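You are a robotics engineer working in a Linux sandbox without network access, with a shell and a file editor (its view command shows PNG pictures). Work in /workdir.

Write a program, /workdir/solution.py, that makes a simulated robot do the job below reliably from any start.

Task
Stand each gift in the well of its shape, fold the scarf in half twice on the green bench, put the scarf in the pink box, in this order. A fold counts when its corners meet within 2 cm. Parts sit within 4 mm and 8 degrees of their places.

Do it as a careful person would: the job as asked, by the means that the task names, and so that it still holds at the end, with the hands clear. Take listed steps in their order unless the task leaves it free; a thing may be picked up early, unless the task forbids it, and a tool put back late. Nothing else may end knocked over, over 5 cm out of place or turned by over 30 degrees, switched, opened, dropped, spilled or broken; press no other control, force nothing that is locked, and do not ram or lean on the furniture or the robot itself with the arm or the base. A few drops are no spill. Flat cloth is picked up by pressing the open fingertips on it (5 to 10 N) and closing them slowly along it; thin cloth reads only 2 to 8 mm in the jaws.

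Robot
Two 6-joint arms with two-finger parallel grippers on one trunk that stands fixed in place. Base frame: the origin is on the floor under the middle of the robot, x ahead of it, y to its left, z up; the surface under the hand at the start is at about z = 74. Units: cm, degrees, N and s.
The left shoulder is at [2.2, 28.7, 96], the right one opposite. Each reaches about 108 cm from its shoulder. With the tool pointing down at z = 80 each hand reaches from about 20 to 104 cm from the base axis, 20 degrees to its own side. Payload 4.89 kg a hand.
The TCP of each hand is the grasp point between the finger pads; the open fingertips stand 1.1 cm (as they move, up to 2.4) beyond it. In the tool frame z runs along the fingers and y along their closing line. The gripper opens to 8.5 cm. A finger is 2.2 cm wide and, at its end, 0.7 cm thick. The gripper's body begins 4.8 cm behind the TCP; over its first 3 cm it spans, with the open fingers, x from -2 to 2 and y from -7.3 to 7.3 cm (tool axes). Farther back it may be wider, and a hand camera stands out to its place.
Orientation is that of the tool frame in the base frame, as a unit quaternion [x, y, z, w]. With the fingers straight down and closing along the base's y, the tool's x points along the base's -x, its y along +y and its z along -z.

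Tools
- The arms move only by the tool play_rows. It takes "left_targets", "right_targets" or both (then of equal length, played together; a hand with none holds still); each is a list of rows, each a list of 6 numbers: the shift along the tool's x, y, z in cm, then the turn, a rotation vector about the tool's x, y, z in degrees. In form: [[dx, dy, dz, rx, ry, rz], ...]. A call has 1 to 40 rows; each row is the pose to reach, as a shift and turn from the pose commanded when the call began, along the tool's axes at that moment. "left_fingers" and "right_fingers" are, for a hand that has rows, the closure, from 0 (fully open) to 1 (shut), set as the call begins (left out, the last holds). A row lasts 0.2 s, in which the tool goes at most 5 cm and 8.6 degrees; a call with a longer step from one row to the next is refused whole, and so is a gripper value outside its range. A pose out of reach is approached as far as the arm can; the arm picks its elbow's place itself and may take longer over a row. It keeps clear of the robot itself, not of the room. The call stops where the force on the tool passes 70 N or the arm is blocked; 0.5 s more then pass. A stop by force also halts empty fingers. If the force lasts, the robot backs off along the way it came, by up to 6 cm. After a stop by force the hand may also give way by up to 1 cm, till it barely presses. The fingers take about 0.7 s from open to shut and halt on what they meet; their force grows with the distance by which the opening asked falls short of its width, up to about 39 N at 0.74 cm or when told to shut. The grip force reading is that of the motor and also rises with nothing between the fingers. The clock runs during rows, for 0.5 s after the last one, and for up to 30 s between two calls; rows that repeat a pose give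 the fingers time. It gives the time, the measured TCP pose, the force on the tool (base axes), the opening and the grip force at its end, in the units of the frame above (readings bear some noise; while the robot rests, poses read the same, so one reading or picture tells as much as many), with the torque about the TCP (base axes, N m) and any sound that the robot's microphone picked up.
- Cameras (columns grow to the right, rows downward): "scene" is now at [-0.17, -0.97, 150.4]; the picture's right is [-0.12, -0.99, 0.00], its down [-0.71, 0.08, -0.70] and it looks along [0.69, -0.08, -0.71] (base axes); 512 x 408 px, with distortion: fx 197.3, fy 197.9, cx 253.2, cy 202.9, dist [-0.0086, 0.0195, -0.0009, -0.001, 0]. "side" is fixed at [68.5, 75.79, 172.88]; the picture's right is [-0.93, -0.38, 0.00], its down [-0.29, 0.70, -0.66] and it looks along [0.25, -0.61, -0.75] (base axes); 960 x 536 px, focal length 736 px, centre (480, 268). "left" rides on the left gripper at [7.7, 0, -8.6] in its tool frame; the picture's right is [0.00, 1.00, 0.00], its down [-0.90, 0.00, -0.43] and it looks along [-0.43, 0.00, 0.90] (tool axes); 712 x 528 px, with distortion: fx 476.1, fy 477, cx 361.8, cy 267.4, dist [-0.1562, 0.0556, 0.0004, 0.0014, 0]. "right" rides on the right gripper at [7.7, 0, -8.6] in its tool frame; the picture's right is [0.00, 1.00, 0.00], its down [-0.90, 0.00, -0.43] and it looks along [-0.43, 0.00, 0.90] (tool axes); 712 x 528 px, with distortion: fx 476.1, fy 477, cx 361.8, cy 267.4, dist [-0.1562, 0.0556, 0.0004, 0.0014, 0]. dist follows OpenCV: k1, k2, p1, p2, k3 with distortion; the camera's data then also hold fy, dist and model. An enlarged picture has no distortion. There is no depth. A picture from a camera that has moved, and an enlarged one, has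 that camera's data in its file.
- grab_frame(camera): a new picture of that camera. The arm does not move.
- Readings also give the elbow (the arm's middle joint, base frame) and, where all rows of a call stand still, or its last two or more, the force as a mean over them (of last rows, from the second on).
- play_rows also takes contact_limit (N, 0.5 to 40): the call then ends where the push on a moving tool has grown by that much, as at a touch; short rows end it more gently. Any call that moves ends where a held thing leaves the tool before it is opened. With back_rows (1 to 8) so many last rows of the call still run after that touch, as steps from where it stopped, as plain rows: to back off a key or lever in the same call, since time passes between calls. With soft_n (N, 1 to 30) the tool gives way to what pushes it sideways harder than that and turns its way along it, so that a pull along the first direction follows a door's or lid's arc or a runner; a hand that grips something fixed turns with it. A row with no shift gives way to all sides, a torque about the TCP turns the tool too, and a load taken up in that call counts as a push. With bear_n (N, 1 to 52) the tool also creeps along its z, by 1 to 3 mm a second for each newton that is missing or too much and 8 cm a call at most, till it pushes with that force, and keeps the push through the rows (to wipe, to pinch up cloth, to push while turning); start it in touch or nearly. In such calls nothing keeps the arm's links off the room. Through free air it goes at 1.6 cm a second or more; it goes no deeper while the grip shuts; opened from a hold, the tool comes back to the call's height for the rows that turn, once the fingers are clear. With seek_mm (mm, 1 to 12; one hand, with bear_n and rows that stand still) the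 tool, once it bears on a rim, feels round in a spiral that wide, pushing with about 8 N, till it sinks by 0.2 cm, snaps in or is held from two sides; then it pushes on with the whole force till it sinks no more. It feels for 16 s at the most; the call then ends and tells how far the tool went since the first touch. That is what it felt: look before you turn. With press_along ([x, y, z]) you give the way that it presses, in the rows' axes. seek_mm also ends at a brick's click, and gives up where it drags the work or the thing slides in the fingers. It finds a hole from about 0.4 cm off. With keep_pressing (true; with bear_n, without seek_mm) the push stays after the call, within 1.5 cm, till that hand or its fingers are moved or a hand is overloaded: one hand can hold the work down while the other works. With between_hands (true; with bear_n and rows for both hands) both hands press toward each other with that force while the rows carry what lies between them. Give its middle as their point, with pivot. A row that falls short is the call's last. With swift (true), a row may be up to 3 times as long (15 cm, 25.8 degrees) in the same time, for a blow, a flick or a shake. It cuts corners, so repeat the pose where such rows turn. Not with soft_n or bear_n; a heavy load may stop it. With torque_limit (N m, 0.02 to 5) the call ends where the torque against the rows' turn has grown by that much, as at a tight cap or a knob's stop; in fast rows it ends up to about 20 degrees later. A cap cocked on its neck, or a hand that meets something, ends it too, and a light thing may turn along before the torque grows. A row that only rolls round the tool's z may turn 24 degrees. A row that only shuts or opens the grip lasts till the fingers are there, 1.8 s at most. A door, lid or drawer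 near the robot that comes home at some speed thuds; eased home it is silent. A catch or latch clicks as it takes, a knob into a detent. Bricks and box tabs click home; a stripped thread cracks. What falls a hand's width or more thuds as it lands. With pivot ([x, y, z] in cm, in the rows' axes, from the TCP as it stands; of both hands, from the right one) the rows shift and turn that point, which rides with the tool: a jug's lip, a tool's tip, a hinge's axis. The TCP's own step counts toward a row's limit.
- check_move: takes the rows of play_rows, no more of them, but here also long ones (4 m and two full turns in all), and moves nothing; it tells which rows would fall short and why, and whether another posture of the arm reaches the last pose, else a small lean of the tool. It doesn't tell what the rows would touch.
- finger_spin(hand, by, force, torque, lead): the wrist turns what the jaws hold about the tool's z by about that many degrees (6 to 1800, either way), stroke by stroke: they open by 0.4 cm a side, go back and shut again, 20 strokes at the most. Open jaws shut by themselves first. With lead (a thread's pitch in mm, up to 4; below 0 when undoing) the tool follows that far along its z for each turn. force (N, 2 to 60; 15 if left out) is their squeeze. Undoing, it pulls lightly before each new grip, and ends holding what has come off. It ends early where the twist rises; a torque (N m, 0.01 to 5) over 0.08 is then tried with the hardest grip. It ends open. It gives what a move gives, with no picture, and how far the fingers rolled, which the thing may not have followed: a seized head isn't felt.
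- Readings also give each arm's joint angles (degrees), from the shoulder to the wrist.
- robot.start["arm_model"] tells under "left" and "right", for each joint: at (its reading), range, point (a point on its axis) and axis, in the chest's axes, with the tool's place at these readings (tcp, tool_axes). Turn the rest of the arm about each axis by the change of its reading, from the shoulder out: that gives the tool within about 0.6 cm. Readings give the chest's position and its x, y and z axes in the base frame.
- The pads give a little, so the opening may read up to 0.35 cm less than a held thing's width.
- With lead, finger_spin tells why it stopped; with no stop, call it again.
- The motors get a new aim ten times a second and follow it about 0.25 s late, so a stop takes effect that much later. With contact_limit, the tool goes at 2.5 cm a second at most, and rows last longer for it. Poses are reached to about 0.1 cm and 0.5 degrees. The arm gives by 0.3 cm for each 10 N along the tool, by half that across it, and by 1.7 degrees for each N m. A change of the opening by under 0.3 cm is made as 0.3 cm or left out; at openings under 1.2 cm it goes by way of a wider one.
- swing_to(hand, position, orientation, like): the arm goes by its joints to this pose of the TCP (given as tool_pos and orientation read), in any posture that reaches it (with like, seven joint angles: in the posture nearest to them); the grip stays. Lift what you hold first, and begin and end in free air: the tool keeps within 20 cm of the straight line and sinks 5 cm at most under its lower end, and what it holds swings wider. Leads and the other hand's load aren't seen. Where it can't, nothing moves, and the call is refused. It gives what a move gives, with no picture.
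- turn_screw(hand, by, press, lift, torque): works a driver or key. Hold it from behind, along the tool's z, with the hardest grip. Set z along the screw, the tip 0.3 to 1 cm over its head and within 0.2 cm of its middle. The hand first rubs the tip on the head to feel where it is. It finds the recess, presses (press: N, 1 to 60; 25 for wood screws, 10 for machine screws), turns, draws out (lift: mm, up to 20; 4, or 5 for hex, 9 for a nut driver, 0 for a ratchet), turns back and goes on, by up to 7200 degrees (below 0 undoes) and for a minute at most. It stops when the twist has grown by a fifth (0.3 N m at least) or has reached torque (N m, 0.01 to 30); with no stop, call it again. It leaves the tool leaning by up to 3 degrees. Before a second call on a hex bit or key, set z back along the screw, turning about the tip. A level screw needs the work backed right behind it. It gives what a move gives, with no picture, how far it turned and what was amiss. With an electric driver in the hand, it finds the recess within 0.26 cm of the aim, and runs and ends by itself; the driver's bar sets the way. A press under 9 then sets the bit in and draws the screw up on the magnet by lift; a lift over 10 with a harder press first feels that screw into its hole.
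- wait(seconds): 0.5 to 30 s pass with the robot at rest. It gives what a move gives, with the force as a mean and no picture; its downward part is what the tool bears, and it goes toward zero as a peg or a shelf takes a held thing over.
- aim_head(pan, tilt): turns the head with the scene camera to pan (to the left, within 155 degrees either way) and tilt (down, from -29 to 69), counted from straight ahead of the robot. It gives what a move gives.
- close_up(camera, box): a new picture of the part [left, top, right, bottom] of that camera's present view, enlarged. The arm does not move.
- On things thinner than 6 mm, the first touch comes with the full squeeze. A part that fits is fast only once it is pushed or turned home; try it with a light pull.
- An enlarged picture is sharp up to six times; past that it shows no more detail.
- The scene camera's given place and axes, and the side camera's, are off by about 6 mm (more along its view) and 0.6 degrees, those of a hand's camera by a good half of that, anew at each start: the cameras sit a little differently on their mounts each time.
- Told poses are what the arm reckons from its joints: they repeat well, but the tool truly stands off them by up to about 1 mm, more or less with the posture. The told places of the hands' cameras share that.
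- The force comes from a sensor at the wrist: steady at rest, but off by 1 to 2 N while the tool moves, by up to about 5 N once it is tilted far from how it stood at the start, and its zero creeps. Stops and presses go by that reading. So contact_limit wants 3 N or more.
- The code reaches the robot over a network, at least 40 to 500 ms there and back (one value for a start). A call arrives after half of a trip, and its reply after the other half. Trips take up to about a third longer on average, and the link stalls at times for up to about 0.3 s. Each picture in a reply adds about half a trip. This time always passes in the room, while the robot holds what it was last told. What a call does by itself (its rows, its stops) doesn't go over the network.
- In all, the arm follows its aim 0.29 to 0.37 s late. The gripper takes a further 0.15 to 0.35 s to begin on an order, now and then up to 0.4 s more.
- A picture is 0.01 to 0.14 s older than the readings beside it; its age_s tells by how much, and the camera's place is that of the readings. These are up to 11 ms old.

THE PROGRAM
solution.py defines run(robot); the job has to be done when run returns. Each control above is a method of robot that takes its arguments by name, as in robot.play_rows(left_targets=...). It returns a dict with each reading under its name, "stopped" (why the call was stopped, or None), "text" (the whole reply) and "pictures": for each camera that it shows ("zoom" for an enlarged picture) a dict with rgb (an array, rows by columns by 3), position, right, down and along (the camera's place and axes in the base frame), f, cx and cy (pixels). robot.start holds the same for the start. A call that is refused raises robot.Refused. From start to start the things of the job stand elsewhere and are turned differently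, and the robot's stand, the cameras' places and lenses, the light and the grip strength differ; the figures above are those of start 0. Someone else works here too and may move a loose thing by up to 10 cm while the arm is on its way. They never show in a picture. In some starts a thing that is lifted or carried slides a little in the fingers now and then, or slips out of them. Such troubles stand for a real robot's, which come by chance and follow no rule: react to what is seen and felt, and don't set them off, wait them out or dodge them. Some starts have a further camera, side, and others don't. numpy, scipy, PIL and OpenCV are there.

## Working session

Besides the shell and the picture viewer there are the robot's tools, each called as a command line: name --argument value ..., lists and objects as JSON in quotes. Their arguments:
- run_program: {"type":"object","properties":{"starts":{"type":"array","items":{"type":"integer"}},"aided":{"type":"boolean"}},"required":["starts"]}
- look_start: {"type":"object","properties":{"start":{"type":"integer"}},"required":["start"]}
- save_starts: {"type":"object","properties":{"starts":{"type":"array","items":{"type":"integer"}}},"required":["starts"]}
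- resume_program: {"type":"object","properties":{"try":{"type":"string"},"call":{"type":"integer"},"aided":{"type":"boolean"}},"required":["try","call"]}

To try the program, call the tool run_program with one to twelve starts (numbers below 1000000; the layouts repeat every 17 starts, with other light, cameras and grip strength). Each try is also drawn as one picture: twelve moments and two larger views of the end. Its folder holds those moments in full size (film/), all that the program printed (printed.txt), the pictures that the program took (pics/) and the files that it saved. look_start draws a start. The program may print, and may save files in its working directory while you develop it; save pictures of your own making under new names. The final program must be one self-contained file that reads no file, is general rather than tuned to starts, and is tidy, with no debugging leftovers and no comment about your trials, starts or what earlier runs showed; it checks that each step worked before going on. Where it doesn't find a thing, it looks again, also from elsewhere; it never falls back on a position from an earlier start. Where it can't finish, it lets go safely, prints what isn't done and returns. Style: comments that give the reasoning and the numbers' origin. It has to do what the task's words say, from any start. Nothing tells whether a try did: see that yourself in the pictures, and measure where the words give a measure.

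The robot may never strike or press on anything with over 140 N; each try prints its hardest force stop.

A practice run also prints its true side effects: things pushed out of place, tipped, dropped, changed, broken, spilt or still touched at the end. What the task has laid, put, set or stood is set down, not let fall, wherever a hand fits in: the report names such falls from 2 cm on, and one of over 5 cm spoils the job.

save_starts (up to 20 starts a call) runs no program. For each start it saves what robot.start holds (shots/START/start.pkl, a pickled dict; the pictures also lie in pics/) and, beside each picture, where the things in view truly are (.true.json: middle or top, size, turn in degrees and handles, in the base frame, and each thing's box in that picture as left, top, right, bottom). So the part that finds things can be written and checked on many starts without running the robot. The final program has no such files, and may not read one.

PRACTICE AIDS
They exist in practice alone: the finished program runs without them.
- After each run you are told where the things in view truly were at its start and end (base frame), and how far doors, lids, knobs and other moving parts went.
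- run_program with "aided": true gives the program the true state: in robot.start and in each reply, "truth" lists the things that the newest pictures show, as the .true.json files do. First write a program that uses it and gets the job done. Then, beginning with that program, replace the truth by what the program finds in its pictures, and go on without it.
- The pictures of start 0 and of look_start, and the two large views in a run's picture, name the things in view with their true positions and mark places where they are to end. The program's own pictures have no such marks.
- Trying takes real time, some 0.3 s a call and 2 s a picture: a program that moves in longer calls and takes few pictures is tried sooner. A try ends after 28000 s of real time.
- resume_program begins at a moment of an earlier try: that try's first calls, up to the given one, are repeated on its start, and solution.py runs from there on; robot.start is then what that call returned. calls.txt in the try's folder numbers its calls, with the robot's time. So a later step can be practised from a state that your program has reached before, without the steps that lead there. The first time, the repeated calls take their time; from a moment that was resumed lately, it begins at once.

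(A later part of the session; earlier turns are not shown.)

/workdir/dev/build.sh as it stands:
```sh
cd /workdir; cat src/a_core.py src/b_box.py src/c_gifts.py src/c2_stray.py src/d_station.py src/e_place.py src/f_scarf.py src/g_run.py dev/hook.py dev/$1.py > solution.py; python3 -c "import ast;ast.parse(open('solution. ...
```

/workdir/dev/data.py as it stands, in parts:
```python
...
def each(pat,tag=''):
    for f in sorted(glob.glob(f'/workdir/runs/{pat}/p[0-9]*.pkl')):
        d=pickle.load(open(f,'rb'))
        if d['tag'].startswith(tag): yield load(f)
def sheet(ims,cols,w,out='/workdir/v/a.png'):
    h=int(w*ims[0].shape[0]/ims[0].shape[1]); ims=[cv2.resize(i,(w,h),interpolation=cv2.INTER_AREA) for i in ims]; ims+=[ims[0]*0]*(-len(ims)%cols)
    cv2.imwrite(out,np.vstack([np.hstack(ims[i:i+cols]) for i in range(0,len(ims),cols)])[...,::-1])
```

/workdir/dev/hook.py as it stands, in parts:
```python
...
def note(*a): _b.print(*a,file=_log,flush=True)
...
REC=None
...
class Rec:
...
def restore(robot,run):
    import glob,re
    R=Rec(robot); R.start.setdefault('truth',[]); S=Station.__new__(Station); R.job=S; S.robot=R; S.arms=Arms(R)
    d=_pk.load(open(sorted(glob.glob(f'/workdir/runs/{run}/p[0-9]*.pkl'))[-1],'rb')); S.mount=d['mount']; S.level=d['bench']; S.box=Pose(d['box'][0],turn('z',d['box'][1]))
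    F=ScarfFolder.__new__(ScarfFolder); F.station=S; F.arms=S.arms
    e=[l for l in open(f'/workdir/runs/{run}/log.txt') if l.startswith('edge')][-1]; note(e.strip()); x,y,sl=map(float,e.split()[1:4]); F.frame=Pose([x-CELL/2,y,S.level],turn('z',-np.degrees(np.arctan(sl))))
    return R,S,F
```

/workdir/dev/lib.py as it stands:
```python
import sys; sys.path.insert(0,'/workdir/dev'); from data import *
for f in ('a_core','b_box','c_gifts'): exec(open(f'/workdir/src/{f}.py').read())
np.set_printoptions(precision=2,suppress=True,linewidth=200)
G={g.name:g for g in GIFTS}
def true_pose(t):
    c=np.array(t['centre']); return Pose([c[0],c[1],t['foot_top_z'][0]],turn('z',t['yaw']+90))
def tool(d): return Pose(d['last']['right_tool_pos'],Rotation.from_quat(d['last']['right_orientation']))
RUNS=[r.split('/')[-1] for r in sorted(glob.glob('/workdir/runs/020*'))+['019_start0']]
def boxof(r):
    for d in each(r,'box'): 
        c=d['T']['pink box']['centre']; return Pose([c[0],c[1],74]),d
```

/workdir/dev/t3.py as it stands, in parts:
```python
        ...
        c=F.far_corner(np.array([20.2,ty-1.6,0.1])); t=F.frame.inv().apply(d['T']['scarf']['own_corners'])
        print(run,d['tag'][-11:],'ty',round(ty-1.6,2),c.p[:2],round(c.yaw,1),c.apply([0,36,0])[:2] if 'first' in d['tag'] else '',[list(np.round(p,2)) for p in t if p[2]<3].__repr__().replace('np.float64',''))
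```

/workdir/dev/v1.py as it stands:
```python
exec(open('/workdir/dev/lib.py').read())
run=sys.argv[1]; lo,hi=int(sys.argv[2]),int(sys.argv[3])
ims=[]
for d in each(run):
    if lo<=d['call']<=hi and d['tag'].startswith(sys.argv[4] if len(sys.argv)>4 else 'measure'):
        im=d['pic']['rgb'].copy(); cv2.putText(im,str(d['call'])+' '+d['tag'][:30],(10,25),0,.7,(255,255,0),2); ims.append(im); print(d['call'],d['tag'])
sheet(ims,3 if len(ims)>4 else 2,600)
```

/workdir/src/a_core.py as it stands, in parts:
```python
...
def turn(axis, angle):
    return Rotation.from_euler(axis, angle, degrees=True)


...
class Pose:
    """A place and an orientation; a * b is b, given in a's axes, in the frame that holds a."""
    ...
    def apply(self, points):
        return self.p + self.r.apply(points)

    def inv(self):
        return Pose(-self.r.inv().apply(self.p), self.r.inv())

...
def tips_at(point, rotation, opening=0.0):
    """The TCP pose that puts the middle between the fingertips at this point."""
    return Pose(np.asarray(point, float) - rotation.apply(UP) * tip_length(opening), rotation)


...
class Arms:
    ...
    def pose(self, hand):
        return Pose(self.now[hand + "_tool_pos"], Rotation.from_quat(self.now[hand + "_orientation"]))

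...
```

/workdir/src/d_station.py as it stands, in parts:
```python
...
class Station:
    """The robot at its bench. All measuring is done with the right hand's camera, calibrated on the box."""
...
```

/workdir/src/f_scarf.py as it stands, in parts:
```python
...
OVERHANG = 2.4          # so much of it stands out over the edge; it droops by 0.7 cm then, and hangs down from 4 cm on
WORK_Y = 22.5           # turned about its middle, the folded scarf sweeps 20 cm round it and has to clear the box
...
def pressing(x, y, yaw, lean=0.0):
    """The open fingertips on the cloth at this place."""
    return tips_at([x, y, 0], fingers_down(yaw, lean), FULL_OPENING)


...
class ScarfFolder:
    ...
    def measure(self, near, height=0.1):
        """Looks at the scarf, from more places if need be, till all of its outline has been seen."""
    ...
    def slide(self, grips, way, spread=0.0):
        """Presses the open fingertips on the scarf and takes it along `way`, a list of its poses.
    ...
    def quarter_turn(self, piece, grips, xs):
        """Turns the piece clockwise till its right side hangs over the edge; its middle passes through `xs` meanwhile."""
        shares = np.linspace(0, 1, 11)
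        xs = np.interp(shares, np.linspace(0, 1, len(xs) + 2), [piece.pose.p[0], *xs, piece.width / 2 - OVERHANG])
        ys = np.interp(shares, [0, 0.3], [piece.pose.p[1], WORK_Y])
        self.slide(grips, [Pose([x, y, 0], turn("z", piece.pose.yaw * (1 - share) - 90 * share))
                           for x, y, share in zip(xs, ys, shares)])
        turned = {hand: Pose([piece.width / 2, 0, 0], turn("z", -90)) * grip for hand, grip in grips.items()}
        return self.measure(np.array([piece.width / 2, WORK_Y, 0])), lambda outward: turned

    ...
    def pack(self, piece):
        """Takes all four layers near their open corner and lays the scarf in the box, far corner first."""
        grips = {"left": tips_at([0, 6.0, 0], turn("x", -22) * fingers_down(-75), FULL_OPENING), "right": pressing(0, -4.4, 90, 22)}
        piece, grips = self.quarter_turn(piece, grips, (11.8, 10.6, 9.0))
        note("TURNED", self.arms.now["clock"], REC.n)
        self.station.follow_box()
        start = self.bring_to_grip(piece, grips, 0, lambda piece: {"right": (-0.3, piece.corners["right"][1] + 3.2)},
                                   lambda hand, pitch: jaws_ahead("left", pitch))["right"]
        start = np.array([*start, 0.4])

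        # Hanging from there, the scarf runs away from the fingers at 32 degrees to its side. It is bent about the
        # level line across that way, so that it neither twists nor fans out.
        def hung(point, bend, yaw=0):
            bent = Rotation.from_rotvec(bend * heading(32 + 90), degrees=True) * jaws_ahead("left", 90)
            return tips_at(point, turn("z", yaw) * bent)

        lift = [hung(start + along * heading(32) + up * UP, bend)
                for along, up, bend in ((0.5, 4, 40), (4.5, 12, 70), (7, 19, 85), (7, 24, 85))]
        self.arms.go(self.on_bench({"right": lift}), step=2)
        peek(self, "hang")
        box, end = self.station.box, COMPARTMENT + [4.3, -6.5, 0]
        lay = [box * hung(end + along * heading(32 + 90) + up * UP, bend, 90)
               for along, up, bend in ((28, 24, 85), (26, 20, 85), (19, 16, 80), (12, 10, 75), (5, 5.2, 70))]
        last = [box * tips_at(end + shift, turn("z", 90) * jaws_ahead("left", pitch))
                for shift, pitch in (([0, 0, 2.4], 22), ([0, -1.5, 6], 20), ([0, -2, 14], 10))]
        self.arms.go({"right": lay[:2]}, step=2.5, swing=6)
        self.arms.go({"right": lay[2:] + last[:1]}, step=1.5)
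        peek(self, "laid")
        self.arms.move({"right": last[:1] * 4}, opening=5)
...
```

```bash
cd /workdir && cat runs/059_start1780/log.txt | sed 's/np.float64//g; s/array//g'
```

```text
edge 57.544209335308665 -0.10244719002665548 0.0
   gaps start [[0.0, 0.4, 0.1], [-0.5, 0.4, 0.1], [-0.4, -0.1, 0.2]] max 0.6
  piece [11.32 22.25] -1.7 17.88 18.54 near [ 3.71 30.53] [ 2.22 13.29] views 1
     true [[20.0, 13.7, 0.2], [19.5, 13.7, 0.2], [19.6, 13.2, 0.3], [20.0, 13.3, 0.1]] d [0.5, 0.6, 0.4, 0.5, 0.6, 0.5] top 3.7
  slid None [([3.7, 0.3, 6.2], ([ 0.16,  0.  , -0.09]))]
  piece [ 7.06 22.7 ] 4.1 19.07 17.58 near [-2.99 30.22] [-1.4 13.3] views 1
     true [[-1.0, 13.5, 0.2], [-1.0, 13.8, 0.2], [-1.6, 13.8, 0.4], [-1.3, 13.4, -0.0]] d [0.3, 0.7, 0.4, 0.6, 0.5, 0.6] top 3.7
   gaps turned [[0.3, 0.1, 0.2], [0.3, 0.4, 0.2], [-0.3, 0.4, 0.4]] max 0.7
```

```bash
cd /workdir && python3 dev/v1.py 059_start1780 0 100
```

```text
5 measure <module> _run_code
15 measure quarter_turn <module>
```

View /workdir/v/a.png

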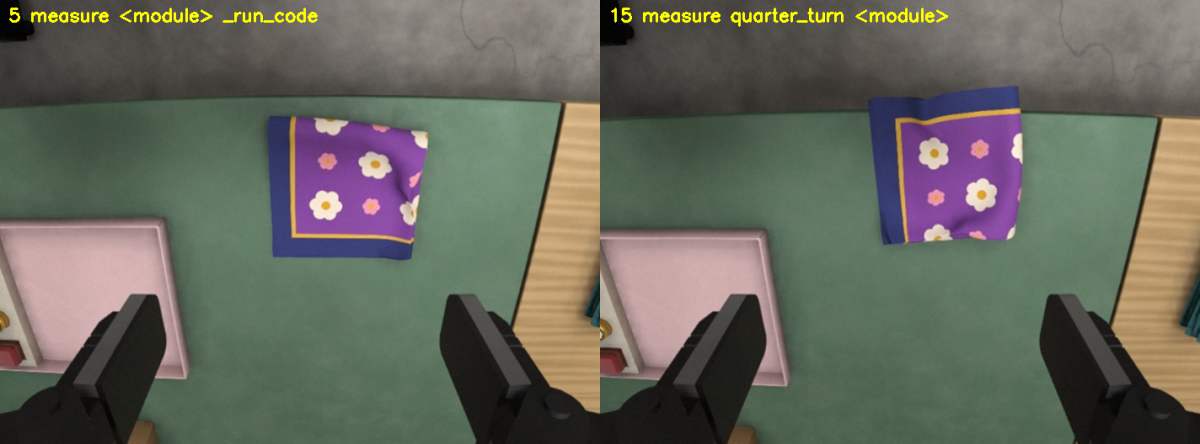

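```bash
cd /workdir && cat >> dev/hook.py <<'E'
def variant():
    import os
    for k in range(100):
        try: os.mkdir(f'/workdir/dev/q/{k}'); note('variant',k); return k
        except FileExistsError: pass
def gaps(F,tag):
    REC.grab_frame(camera='scene'); c=F.frame.inv().apply(REC.seen['scarf']['own_corners'])
    note('   gaps',tag,np.round(c[:3]-c[3],1).tolist(),'max',round(cdist(c,c).max(),1))
E
cat > dev/g13.py <<'E'
def run(robot):
    R,S,F=restore(robot,'058_start1780')
    piece=F.measure(np.array([11, WORK_Y, 0]))
    g,over=[(pressing(2.3,-2.3,45),15),(pressing(1.2,-3.5,90),0),(pressing(1.2,-2.0,70),12)][variant()]
    shares=np.linspace(0,1,11); xs=np.interp(shares,np.linspace(0,1,5),[piece.pose.p[0],11.8,10.6,9.0,piece.width/2-OVERHANG]); ys=np.interp(shares,[0,.3],[piece.pose.p[1],WORK_Y])
    way=[Pose([x,y,0],turn('z',piece.pose.yaw*(1-s)-(90+over)*s)) for x,y,s in zip(xs,ys,shares)]
    if over: way+=[way[-1],Pose(way[-1].p,turn('z',-90+over/3))]
    F.slide({'right':g},way)
    F.measure(np.array([9, WORK_Y, 0]))
    gaps(F,'turned')
E
rm -rf dev/q; mkdir dev/q; sh dev/build.sh g13
```

```text
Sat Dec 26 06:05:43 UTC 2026
```

resume_program --try "058_start1780" --call 316 --aided true

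```text
start 1780: the program ran to its end; ended at 601 s after 15 calls; force stops 0; side effects: none; picture: runs/060_start1780/film.png
truly, at the start (base frame, cm): ring box middle [63.5, -5.1, 75.5], turned -117.0 degrees; scent bottle middle [68.3, -48.6, 76.2], turned -6.0 degrees; pill box middle [65.2, -13.2, 75.2], turned -168.0 degrees; lipstick case middle [63.9, -27.8, 77.2], turned 112.0 degrees; scarf ring middle [66.2, -34.0, 75.2], turned -141.0 degrees; brooch box middle [68.8, -41.1, 75.4], turned -50.0 degrees; locket box middle [63.7, -20.9, 75.3], turned 127.0 degrees; scarf middle [88.9, 22.8, 74.1], its own corners [[69.7, 39.0, 74.0], [72.1, 3.9, 74.0], [108.1, 6.4, 74.0], [105.6, 41.7, 74.0]], 100% lying open; green bench top [92.7, -12.5, 74.0], turned -90.0 degrees; pink box top [84.0, -12.5, 74.4], turned -90.0 degrees; pink box middle [84.0, -18.5, 75.5], turned -90.0 degrees
truly, at the end (base frame, cm): ring box middle [92.7, -27.8, 76.7], turned -90.0 degrees; scent bottle middle [89.8, -33.2, 77.3], turned 90.0 degrees; pill box middle [86.9, -27.8, 76.4], turned -168.0 degrees; lipstick case middle [83.9, -33.2, 78.4], turned 90.0 degrees; scarf ring middle [81.2, -27.8, 76.4], turned -126.0 degrees; brooch box middle [78.2, -33.2, 76.5], turned 30.0 degrees; locket box middle [75.3, -27.8, 76.5], turned -93.0 degrees; scarf middle [64.1, 22.3, 74.5], its own corners [[57.0, 13.0, 74.1], [57.0, 13.5, 74.1], [56.2, 13.5, 74.1], [56.6, 13.1, 74.0]], 25% lying open; green bench top [92.7, -12.5, 74.0], turned -90.0 degrees; pink box top [84.0, -12.5, 74.4], turned -90.0 degrees; folded teal t-shirt middle [78.6, 68.0, 79.2], turned -91.0 degrees; folded teal t-shirt middle [79.3, 67.4, 77.1], turned -89.0 degrees
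```

resume_program --try "058_start1780" --call 316 --aided true

```text
start 1780: the program ran to its end; ended at 601 s after 15 calls; force stops 0; side effects: none; picture: runs/061_start1780/film.png
truly, at the start (base frame, cm): ring box middle [63.5, -5.1, 75.5], turned -117.0 degrees; scent bottle middle [68.3, -48.6, 76.2], turned -6.0 degrees; pill box middle [65.2, -13.2, 75.2], turned -168.0 degrees; lipstick case middle [63.9, -27.8, 77.2], turned 112.0 degrees; scarf ring middle [66.2, -34.0, 75.2], turned -141.0 degrees; brooch box middle [68.8, -41.1, 75.4], turned -50.0 degrees; locket box middle [63.7, -20.9, 75.3], turned 127.0 degrees; scarf middle [88.9, 22.8, 74.1], its own corners [[69.7, 39.0, 74.0], [72.1, 3.9, 74.0], [108.1, 6.4, 74.0], [105.6, 41.7, 74.0]], 100% lying open; green bench top [92.7, -12.5, 74.0], turned -90.0 degrees; pink box top [84.0, -12.5, 74.4], turned -90.0 degrees; pink box middle [84.0, -18.5, 75.5], turned -90.0 degrees
truly, at the end (base frame, cm): ring box middle [92.7, -27.8, 76.7], turned -90.0 degrees; scent bottle middle [89.8, -33.2, 77.3], turned 90.0 degrees; pill box middle [86.9, -27.8, 76.4], turned -168.0 degrees; lipstick case middle [83.9, -33.2, 78.4], turned 90.0 degrees; scarf ring middle [81.2, -27.8, 76.4], turned -126.0 degrees; brooch box middle [78.2, -33.2, 76.5], turned 30.0 degrees; locket box middle [75.3, -27.8, 76.5], turned -93.0 degrees; scarf middle [64.3, 22.3, 74.4], its own corners [[56.2, 13.5, 74.0], [56.2, 13.9, 74.1], [55.6, 13.9, 74.1], [55.8, 13.4, 73.8]], 26% lying open; green bench top [92.7, -12.5, 74.0], turned -90.0 degrees; pink box top [84.0, -12.5, 74.4], turned -90.0 degrees; folded teal t-shirt middle [78.6, 68.0, 79.2], turned -91.0 degrees; folded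 teal t-shirt middle [79.3, 67.4, 77.1], turned -89.0 degrees
```

resume_program --try "058_start1780" --call 316 --aided true

```text
start 1780: the program ran to its end; ended at 601 s after 15 calls; force stops 0; side effects: none; picture: runs/062_start1780/film.png
truly, at the start (base frame, cm): ring box middle [63.5, -5.1, 75.5], turned -117.0 degrees; scent bottle middle [68.3, -48.6, 76.2], turned -6.0 degrees; pill box middle [65.2, -13.2, 75.2], turned -168.0 degrees; lipstick case middle [63.9, -27.8, 77.2], turned 112.0 degrees; scarf ring middle [66.2, -34.0, 75.2], turned -141.0 degrees; brooch box middle [68.8, -41.1, 75.4], turned -50.0 degrees; locket box middle [63.7, -20.9, 75.3], turned 127.0 degrees; scarf middle [88.9, 22.8, 74.1], its own corners [[69.7, 39.0, 74.0], [72.1, 3.9, 74.0], [108.1, 6.4, 74.0], [105.6, 41.7, 74.0]], 100% lying open; green bench top [92.7, -12.5, 74.0], turned -90.0 degrees; pink box top [84.0, -12.5, 74.4], turned -90.0 degrees; pink box middle [84.0, -18.5, 75.5], turned -90.0 degrees
truly, at the end (base frame, cm): ring box middle [92.7, -27.8, 76.7], turned -90.0 degrees; scent bottle middle [89.8, -33.2, 77.3], turned 90.0 degrees; pill box middle [86.9, -27.8, 76.4], turned -168.0 degrees; lipstick case middle [83.9, -33.2, 78.4], turned 90.0 degrees; scarf ring middle [81.2, -27.8, 76.4], turned -126.0 degrees; brooch box middle [78.2, -33.2, 76.5], turned 30.0 degrees; locket box middle [75.3, -27.8, 76.5], turned -93.0 degrees; scarf middle [64.1, 22.4, 74.4], its own corners [[56.6, 13.1, 74.1], [56.6, 13.5, 74.1], [56.1, 13.5, 74.2], [56.2, 13.1, 73.9]], 26% lying open; green bench top [92.7, -12.5, 74.0], turned -90.0 degrees; pink box top [84.0, -12.5, 74.4], turned -90.0 degrees; folded teal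 t-shirt middle [78.6, 68.0, 79.2], turned -91.0 degrees; folded teal t-shirt middle [79.3, 67.4, 77.1], turned -89.0 degrees
```

```bash
cd /workdir && cat runs/06[012]_start1780/log.txt | sed 's/np.float64//g; s/array//g'; cat > dev/v2.py <<'E'
exec(open('/workdir/dev/lib.py').read())
ims=[]
k=int(sys.argv[1])
for pat in sys.argv[2:]:
  for run in sorted(glob.glob('/workdir/runs/'+pat)):
    run=run.split('/')[-1]
    L=[d for d in each(run) if d['tag'].startswith('measure')]
    for d in L[-k:]:
        im=d['pic']['rgb'][60:400,130:590].copy(); cv2.putText(im,run+' '+str(d['call']),(10,25),0,.7,(255,255,0),2); ims.append(im)
sheet(ims,3 if len(ims)!=4 else 2,560)
E
python3 dev/v2.py 1 '06[012]_*'
```

```text
edge 57.544209335308665 -0.10244719002665548 0.0
  piece [11.33 22.26] -1.7 17.89 18.54 near [ 3.71 30.52] [ 2.22 13.29] views 1
     true [[20.0, 13.7, 0.2], [19.5, 13.7, 0.2], [19.6, 13.2, 0.3], [20.0, 13.3, 0.1]] d [0.5, 0.6, 0.4, 0.5, 0.6, 0.5] top 3.7
variant 0
  slid None [([1.1, 0.7, 7.7], ([ 0.08,  0.04, -0.06]))]
  piece [ 6.94 22.69] 6.0 19.0 17.46 near [-3.29 29.55] [-1.18 13.12] views 1
     true [[-0.5, 13.1, 0.2], [-0.5, 13.6, 0.2], [-1.3, 13.6, 0.2], [-0.9, 13.2, 0.1]] d [0.5, 0.9, 0.4, 0.8, 0.6, 0.6] top 3.6
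   gaps turned [[0.4, -0.1, 0.1], [0.4, 0.4, 0.1], [-0.4, 0.4, 0.1]] max 0.9
edge 57.544209335308665 -0.10244719002665548 0.0
  piece [11.33 22.26] -1.7 17.89 18.54 near [ 3.71 30.52] [ 2.22 13.29] views 1
     true [[20.0, 13.7, 0.2], [19.5, 13.7, 0.2], [19.6, 13.2, 0.3], [20.0, 13.3, 0.1]] d [0.5, 0.6, 0.4, 0.5, 0.6, 0.5] top 3.7
variant 1
  slid None [([3.6, -1.6, 8.3], ([ 0.21,  0.06, -0.11]))]
  piece [ 7.35 22.53] 0.0 19.05 18.0 near [-2.18 31.52] [-1.87 13.53] views 1
     true [[-1.3, 13.6, 0.1], [-1.3, 14.0, 0.2], [-1.9, 14.0, 0.2], [-1.7, 13.5, -0.1]] d [0.4, 0.7, 0.5, 0.6, 0.7, 0.6] top 3.7
   gaps turned [[0.4, 0.1, 0.2], [0.4, 0.5, 0.3], [-0.2, 0.5, 0.3]] max 0.7
edge 57.544209335308665 -0.10244719002665548 0.0
  piece [11.33 22.26] -1.7 17.89 18.54 near [ 3.71 30.52] [ 2.22 13.29] views 1
     true [[20.0, 13.7, 0.2], [19.5, 13.7, 0.2], [19.6, 13.2, 0.3], [20.0, 13.3, 0.1]] d [0.5, 0.6, 0.4, 0.5, 0.6, 0.5] top 3.7
variant 2
  slid None [([1.6, 2.4, 6.7], ([ 0.1 ,  0.08, -0.05]))]
  piece [ 7.23 22.73] 3.8 19.05 18.03 near [-2.8  30.97] [-1.37 13.18] views 1
     true [[-0.9, 13.2, 0.2], [-0.9, 13.6, 0.2], [-1.4, 13.6, 0.3], [-1.3, 13.2, -0.0]] d [0.4, 0.6, 0.4, 0.5, 0.6, 0.5] top 3.7
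   gaps turned [[0.4, 0.0, 0.2], [0.4, 0.4, 0.2], [-0.1, 0.4, 0.3]] max 0.6
```

View /workdir/v/a.png

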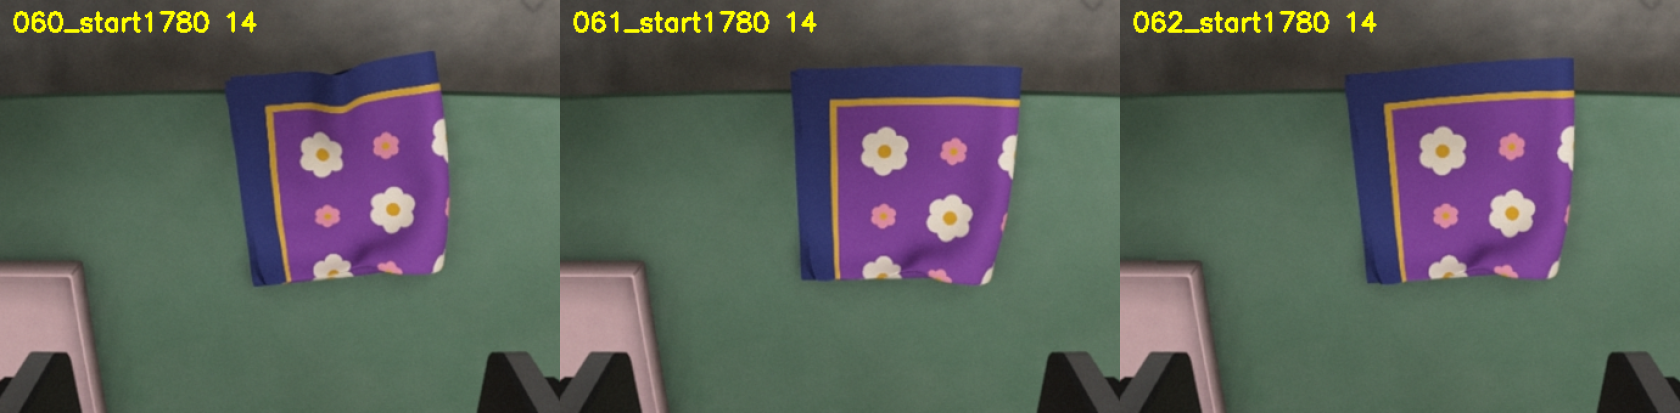

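```bash
cd /workdir && python3 - <<'E'
p='src/f_scarf.py'; s=open(p).read()
old=s[s.index('        grips = {"left": tips_at([0, 6.0, 0]'):s.index('        note("TURNED"')]
new='''        # One hand turns it, both fingertips along the open side; flattening the creases would push the top layer out.
        piece, grips = self.quarter_turn(piece, {"right": pressing(1.2, -3.5, 90)}, (11.8, 10.6, 9.0))
'''
s=s.replace(old,new)
s=s.replace("[piece.pose.p[0], *xs, piece.width / 2 - OVERHANG])","[piece.pose.p[0], *xs, piece.width / 2 - OVERHANG - 0.3])")
s=s.replace('''        shares = np.linspace(0, 1, 11)
        xs =''','''        shares = np.linspace(0, 1, 11)          # the cloth ends 0.3 cm behind the fingers
        xs =''')
open(p,'w').write(s)
E
cat > dev/g13.py <<'E'
def run(robot):
    R,S,F=restore(robot,'058_start1780')
    piece=F.measure(np.array([11, WORK_Y, 0]))
    F.pack(piece)
    gaps(F,'end')
E
sh dev/build.sh g13
```

```text
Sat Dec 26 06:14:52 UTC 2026
```

resume_program --try "058_start1780" --call 316 --aided true

```text
start 1780: the program ran to its end; ended at 650 s after 39 calls; force stops 0; side effects: none; picture: runs/063_start1780/film.png
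truly, at the start (base frame, cm): ring box middle [63.5, -5.1, 75.5], turned -117.0 degrees; scent bottle middle [68.3, -48.6, 76.2], turned -6.0 degrees; pill box middle [65.2, -13.2, 75.2], turned -168.0 degrees; lipstick case middle [63.9, -27.8, 77.2], turned 112.0 degrees; scarf ring middle [66.2, -34.0, 75.2], turned -141.0 degrees; brooch box middle [68.8, -41.1, 75.4], turned -50.0 degrees; locket box middle [63.7, -20.9, 75.3], turned 127.0 degrees; scarf middle [88.9, 22.8, 74.1], its own corners [[69.7, 39.0, 74.0], [72.1, 3.9, 74.0], [108.1, 6.4, 74.0], [105.6, 41.7, 74.0]], 100% lying open; green bench top [92.7, -12.5, 74.0], turned -90.0 degrees; pink box top [84.0, -12.5, 74.4], turned -90.0 degrees; pink box middle [84.0, -18.5, 75.5], turned -90.0 degrees
truly, at the end (base frame, cm): ring box middle [92.7, -27.8, 76.7], turned -90.0 degrees; scent bottle middle [89.8, -33.2, 77.3], turned 90.0 degrees; pill box middle [86.9, -27.8, 76.4], turned -168.0 degrees; lipstick case middle [83.9, -33.2, 78.4], turned 90.0 degrees; scarf ring middle [81.2, -27.8, 76.4], turned -126.0 degrees; brooch box middle [78.2, -33.2, 76.5], turned 30.0 degrees; locket box middle [75.3, -27.8, 76.5], turned -93.0 degrees; scarf middle [83.0, -13.5, 74.8], its own corners [[91.7, -21.5, 74.5], [91.2, -21.5, 74.5], [91.1, -22.1, 74.5], [91.7, -22.0, 74.4]], 26% lying open; green bench top [92.7, -12.5, 74.0], turned -90.0 degrees; pink box top [84.0, -12.5, 74.4], turned -90.0 degrees; pink box middle [84.0, -18.5, 75.5], turned -90.0 degrees; folded teal t-shirt middle [78.6, 68.0, 79.2], turned -91.0 degrees; folded teal t-shirt middle [79.3, 67.4, 77.1], turned -89.0 degrees
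```

```bash
cd /workdir && cat runs/063_start1780/log.txt | sed 's/np.float64//g; s/array//g'; python3 dev/v2.py 3 '063_*'
```

```text
edge 57.544209335308665 -0.10244719002665548 0.0
  piece [11.33 22.26] -1.7 17.89 18.54 near [ 3.71 30.52] [ 2.22 13.29] views 1
     true [[20.0, 13.7, 0.2], [19.5, 13.7, 0.2], [19.6, 13.2, 0.3], [20.0, 13.3, 0.1]] d [0.5, 0.6, 0.4, 0.5, 0.6, 0.5] top 3.7
  slid None [([3.8, -1.0, 8.2], ([ 0.13, -0.13, -0.1 ]))]
  piece [ 6.8  22.52] 1.5 19.01 18.01 near [-2.85 31.19] [-2.26 13.31] views 1
     true [[-1.7, 13.3, -0.0], [-1.8, 13.8, -0.0], [-2.3, 13.8, -0.0], [-2.1, 13.3, -0.3]] d [0.5, 0.8, 0.5, 0.5, 0.7, 0.6] top 3.7
TURNED 599.2 14
  box [0. 0. 0.] 0.0
     under [[-1.7, 13.3, -0.0], [-1.7, 13.8, -0.0], [-2.3, 13.8, -0.0], [-2.1, 13.3, -0.3]] d [0.5, 0.8, 0.5, 0.6, 0.7, 0.6] top 3.7
     lifted [[-1.7, 13.3, 0.5], [-1.7, 13.8, 0.6], [-2.3, 13.8, 0.7], [-2.1, 13.3, 0.5]] d [0.5, 0.8, 0.4, 0.6, 0.6, 0.6] top 3.7
  hem [(0.22, [4.2, 0.6, 5.5], ([0.05, 0.07, 0.21]))]
     gripped [[-1.5, 13.4, 1.5], [-1.5, 13.9, 1.6], [-1.9, 13.9, 1.9], [-2.1, 13.6, 0.9]] d [0.5, 0.8, 0.9, 0.5, 1.0, 1.1] top 3.7
     hang [[7.0, 18.8, 27.0], [6.8, 19.0, 26.7], [6.6, 19.4, 27.2], [5.6, 18.4, 27.1]] d [0.4, 0.7, 1.5, 0.7, 1.4, 1.4] top 27.2
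     laid [[34.1, -19.2, 4.3], [33.6, -19.3, 4.4], [33.5, -19.5, 5.0], [33.9, -20.1, 4.5]] d [0.5, 1.0, 0.9, 0.6, 0.9, 0.9] top 5.0
  piece [ 25.42 -13.32] 0.0 17.7 18.3 near [17.63 -4.62] [ 16.73 -22.47] views 1
     true [[34.2, -21.4, 0.6], [33.7, -21.4, 0.6], [33.6, -22.0, 0.6], [34.2, -21.9, 0.5]] d [0.5, 0.8, 0.5, 0.6, 0.7, 0.6] top 4.0
  in box [10.04 10.15  0.4 ]
   gaps end [[0.0, 0.5, 0.1], [-0.5, 0.5, 0.1], [-0.6, -0.1, 0.1]] max 0.8
```

View /workdir/v/a.png

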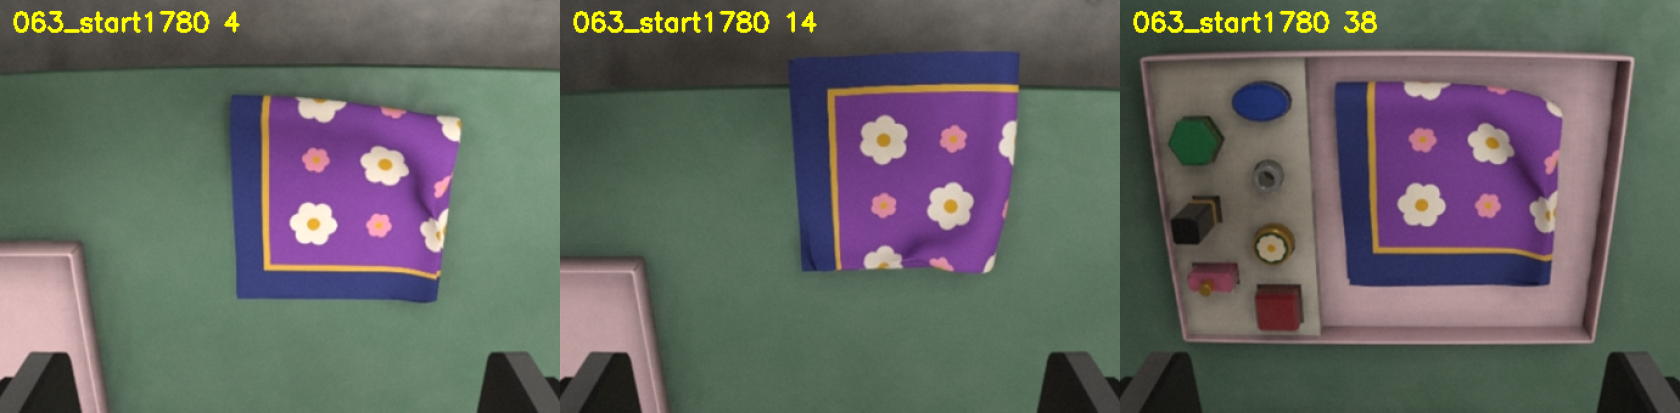

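```bash
cd /workdir && for r in runs/04[0-9]_* runs/05[0-8]_*; do if grep -q "FOLD 2\|second" $r/log.txt 2>/dev/null; then echo == $r $(grep -o "toe=15, short=[0-9.]*" $r/solution.py); grep -B4 "FOLD 2" $r/log.txt | grep "true\|over" | cut -c1-170; fi; done
```

```text
== runs/046_start1735
     over [[19.5, 14.7, -0.0], [16.6, 16.3, 4.2], [16.4, 14.9, 3.7], [19.5, 16.1, -0.0]] d [5.3, 4.8, 1.4, 1.5, 5.1, 5.0] top 4.4
     true [[19.5, 14.7, -0.0], [20.2, 16.7, 0.8], [19.9, 15.3, 0.4], [19.5, 16.1, -0.0]] d [2.3, 0.8, 1.4, 1.5, 1.2, 1.0] top 4.1
== runs/046_start1760
     over [[19.9, 14.0, 0.1], [17.1, 14.4, 4.5], [17.0, 13.5, 4.3], [19.8, 13.4, 0.0]] d [5.2, 5.1, 0.6, 0.9, 5.3, 5.1] top 4.5
     true [[19.9, 14.0, 0.1], [19.8, 14.7, 0.1], [19.5, 13.8, 0.2], [19.8, 13.4, 0.0]] d [0.7, 0.5, 0.6, 1.0, 1.3, 0.5] top 3.4
== runs/058_start1771 toe=15, short=2.8
     over [[20.3, 13.5, 0.1], [17.3, 13.3, 4.2], [17.2, 13.0, 4.2], [20.0, 13.1, 0.0]] d [5.1, 5.2, 0.5, 0.3, 5.0, 5.0] top 4.4
     true [[20.3, 13.5, 0.1], [20.3, 13.4, 0.1], [19.7, 12.9, 0.2], [20.0, 13.1, 0.0]] d [0.1, 0.9, 0.5, 0.8, 0.4, 0.4] top 3.1
== runs/058_start1773 toe=15, short=2.8
     over [[19.2, 12.1, 0.1], [16.0, 12.0, 4.2], [16.0, 11.7, 4.4], [18.7, 11.5, 0.0]] d [5.2, 5.4, 0.8, 0.4, 5.0, 5.2] top 4.5
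     true [[19.1, 12.1, 0.1], [18.0, 12.0, 0.1], [17.9, 11.7, 0.1], [18.7, 11.5, 0.0]] d [1.1, 1.3, 0.7, 0.3, 0.9, 0.8] top 3.1
== runs/058_start1780 toe=15, short=2.8
     over [[20.0, 13.7, 0.2], [17.3, 13.6, 4.3], [17.3, 13.1, 4.4], [20.0, 13.3, 0.1]] d [4.9, 5.0, 0.4, 0.5, 5.0, 5.1] top 4.5
     true [[20.0, 13.7, 0.2], [19.5, 13.7, 0.2], [19.6, 13.2, 0.3], [20.0, 13.3, 0.1]] d [0.5, 0.6, 0.4, 0.5, 0.6, 0.5] top 3.7
== runs/058_start1783 toe=15, short=2.8
     over [[20.1, 13.7, 0.1], [17.2, 13.6, 4.4], [17.2, 13.0, 4.5], [20.0, 13.3, 0.0]] d [5.2, 5.3, 0.4, 0.6, 5.2, 5.3] top 4.5
     true [[20.1, 13.8, 0.1], [19.2, 13.5, 0.1], [19.0, 12.9, 0.2], [20.0, 13.3, 0.0]] d [0.9, 1.4, 0.5, 0.6, 0.8, 1.1] top 3.2
```

```bash
cd /workdir && sed -i 's/toe=15, short=2.8/toe=15, short=2.45/; s/COMPARTMENT + \[4.3, -6.5, 0\]/COMPARTMENT + [5.1, -5.7, 0]/' src/f_scarf.py && cat dev/g3.py && cat > dev/g3.py <<'E'
_run=run
_init=Station.__init__
E
cat > dev/g3.py <<'E'
_run0=run
def _i(s,robot,_init=Station.__init__): _init(s,robot); robot.job=s
Station.__init__=_i
def run(robot): _run0(Rec(robot))
E
sh dev/build.sh g3
```

```text
_run=run; _init=Station.__init__
def _i(s,robot): _init(s,robot); robot.job=s
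Station.__init__=_i
def run(robot): _run(Rec(robot))
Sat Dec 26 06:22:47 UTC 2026
```

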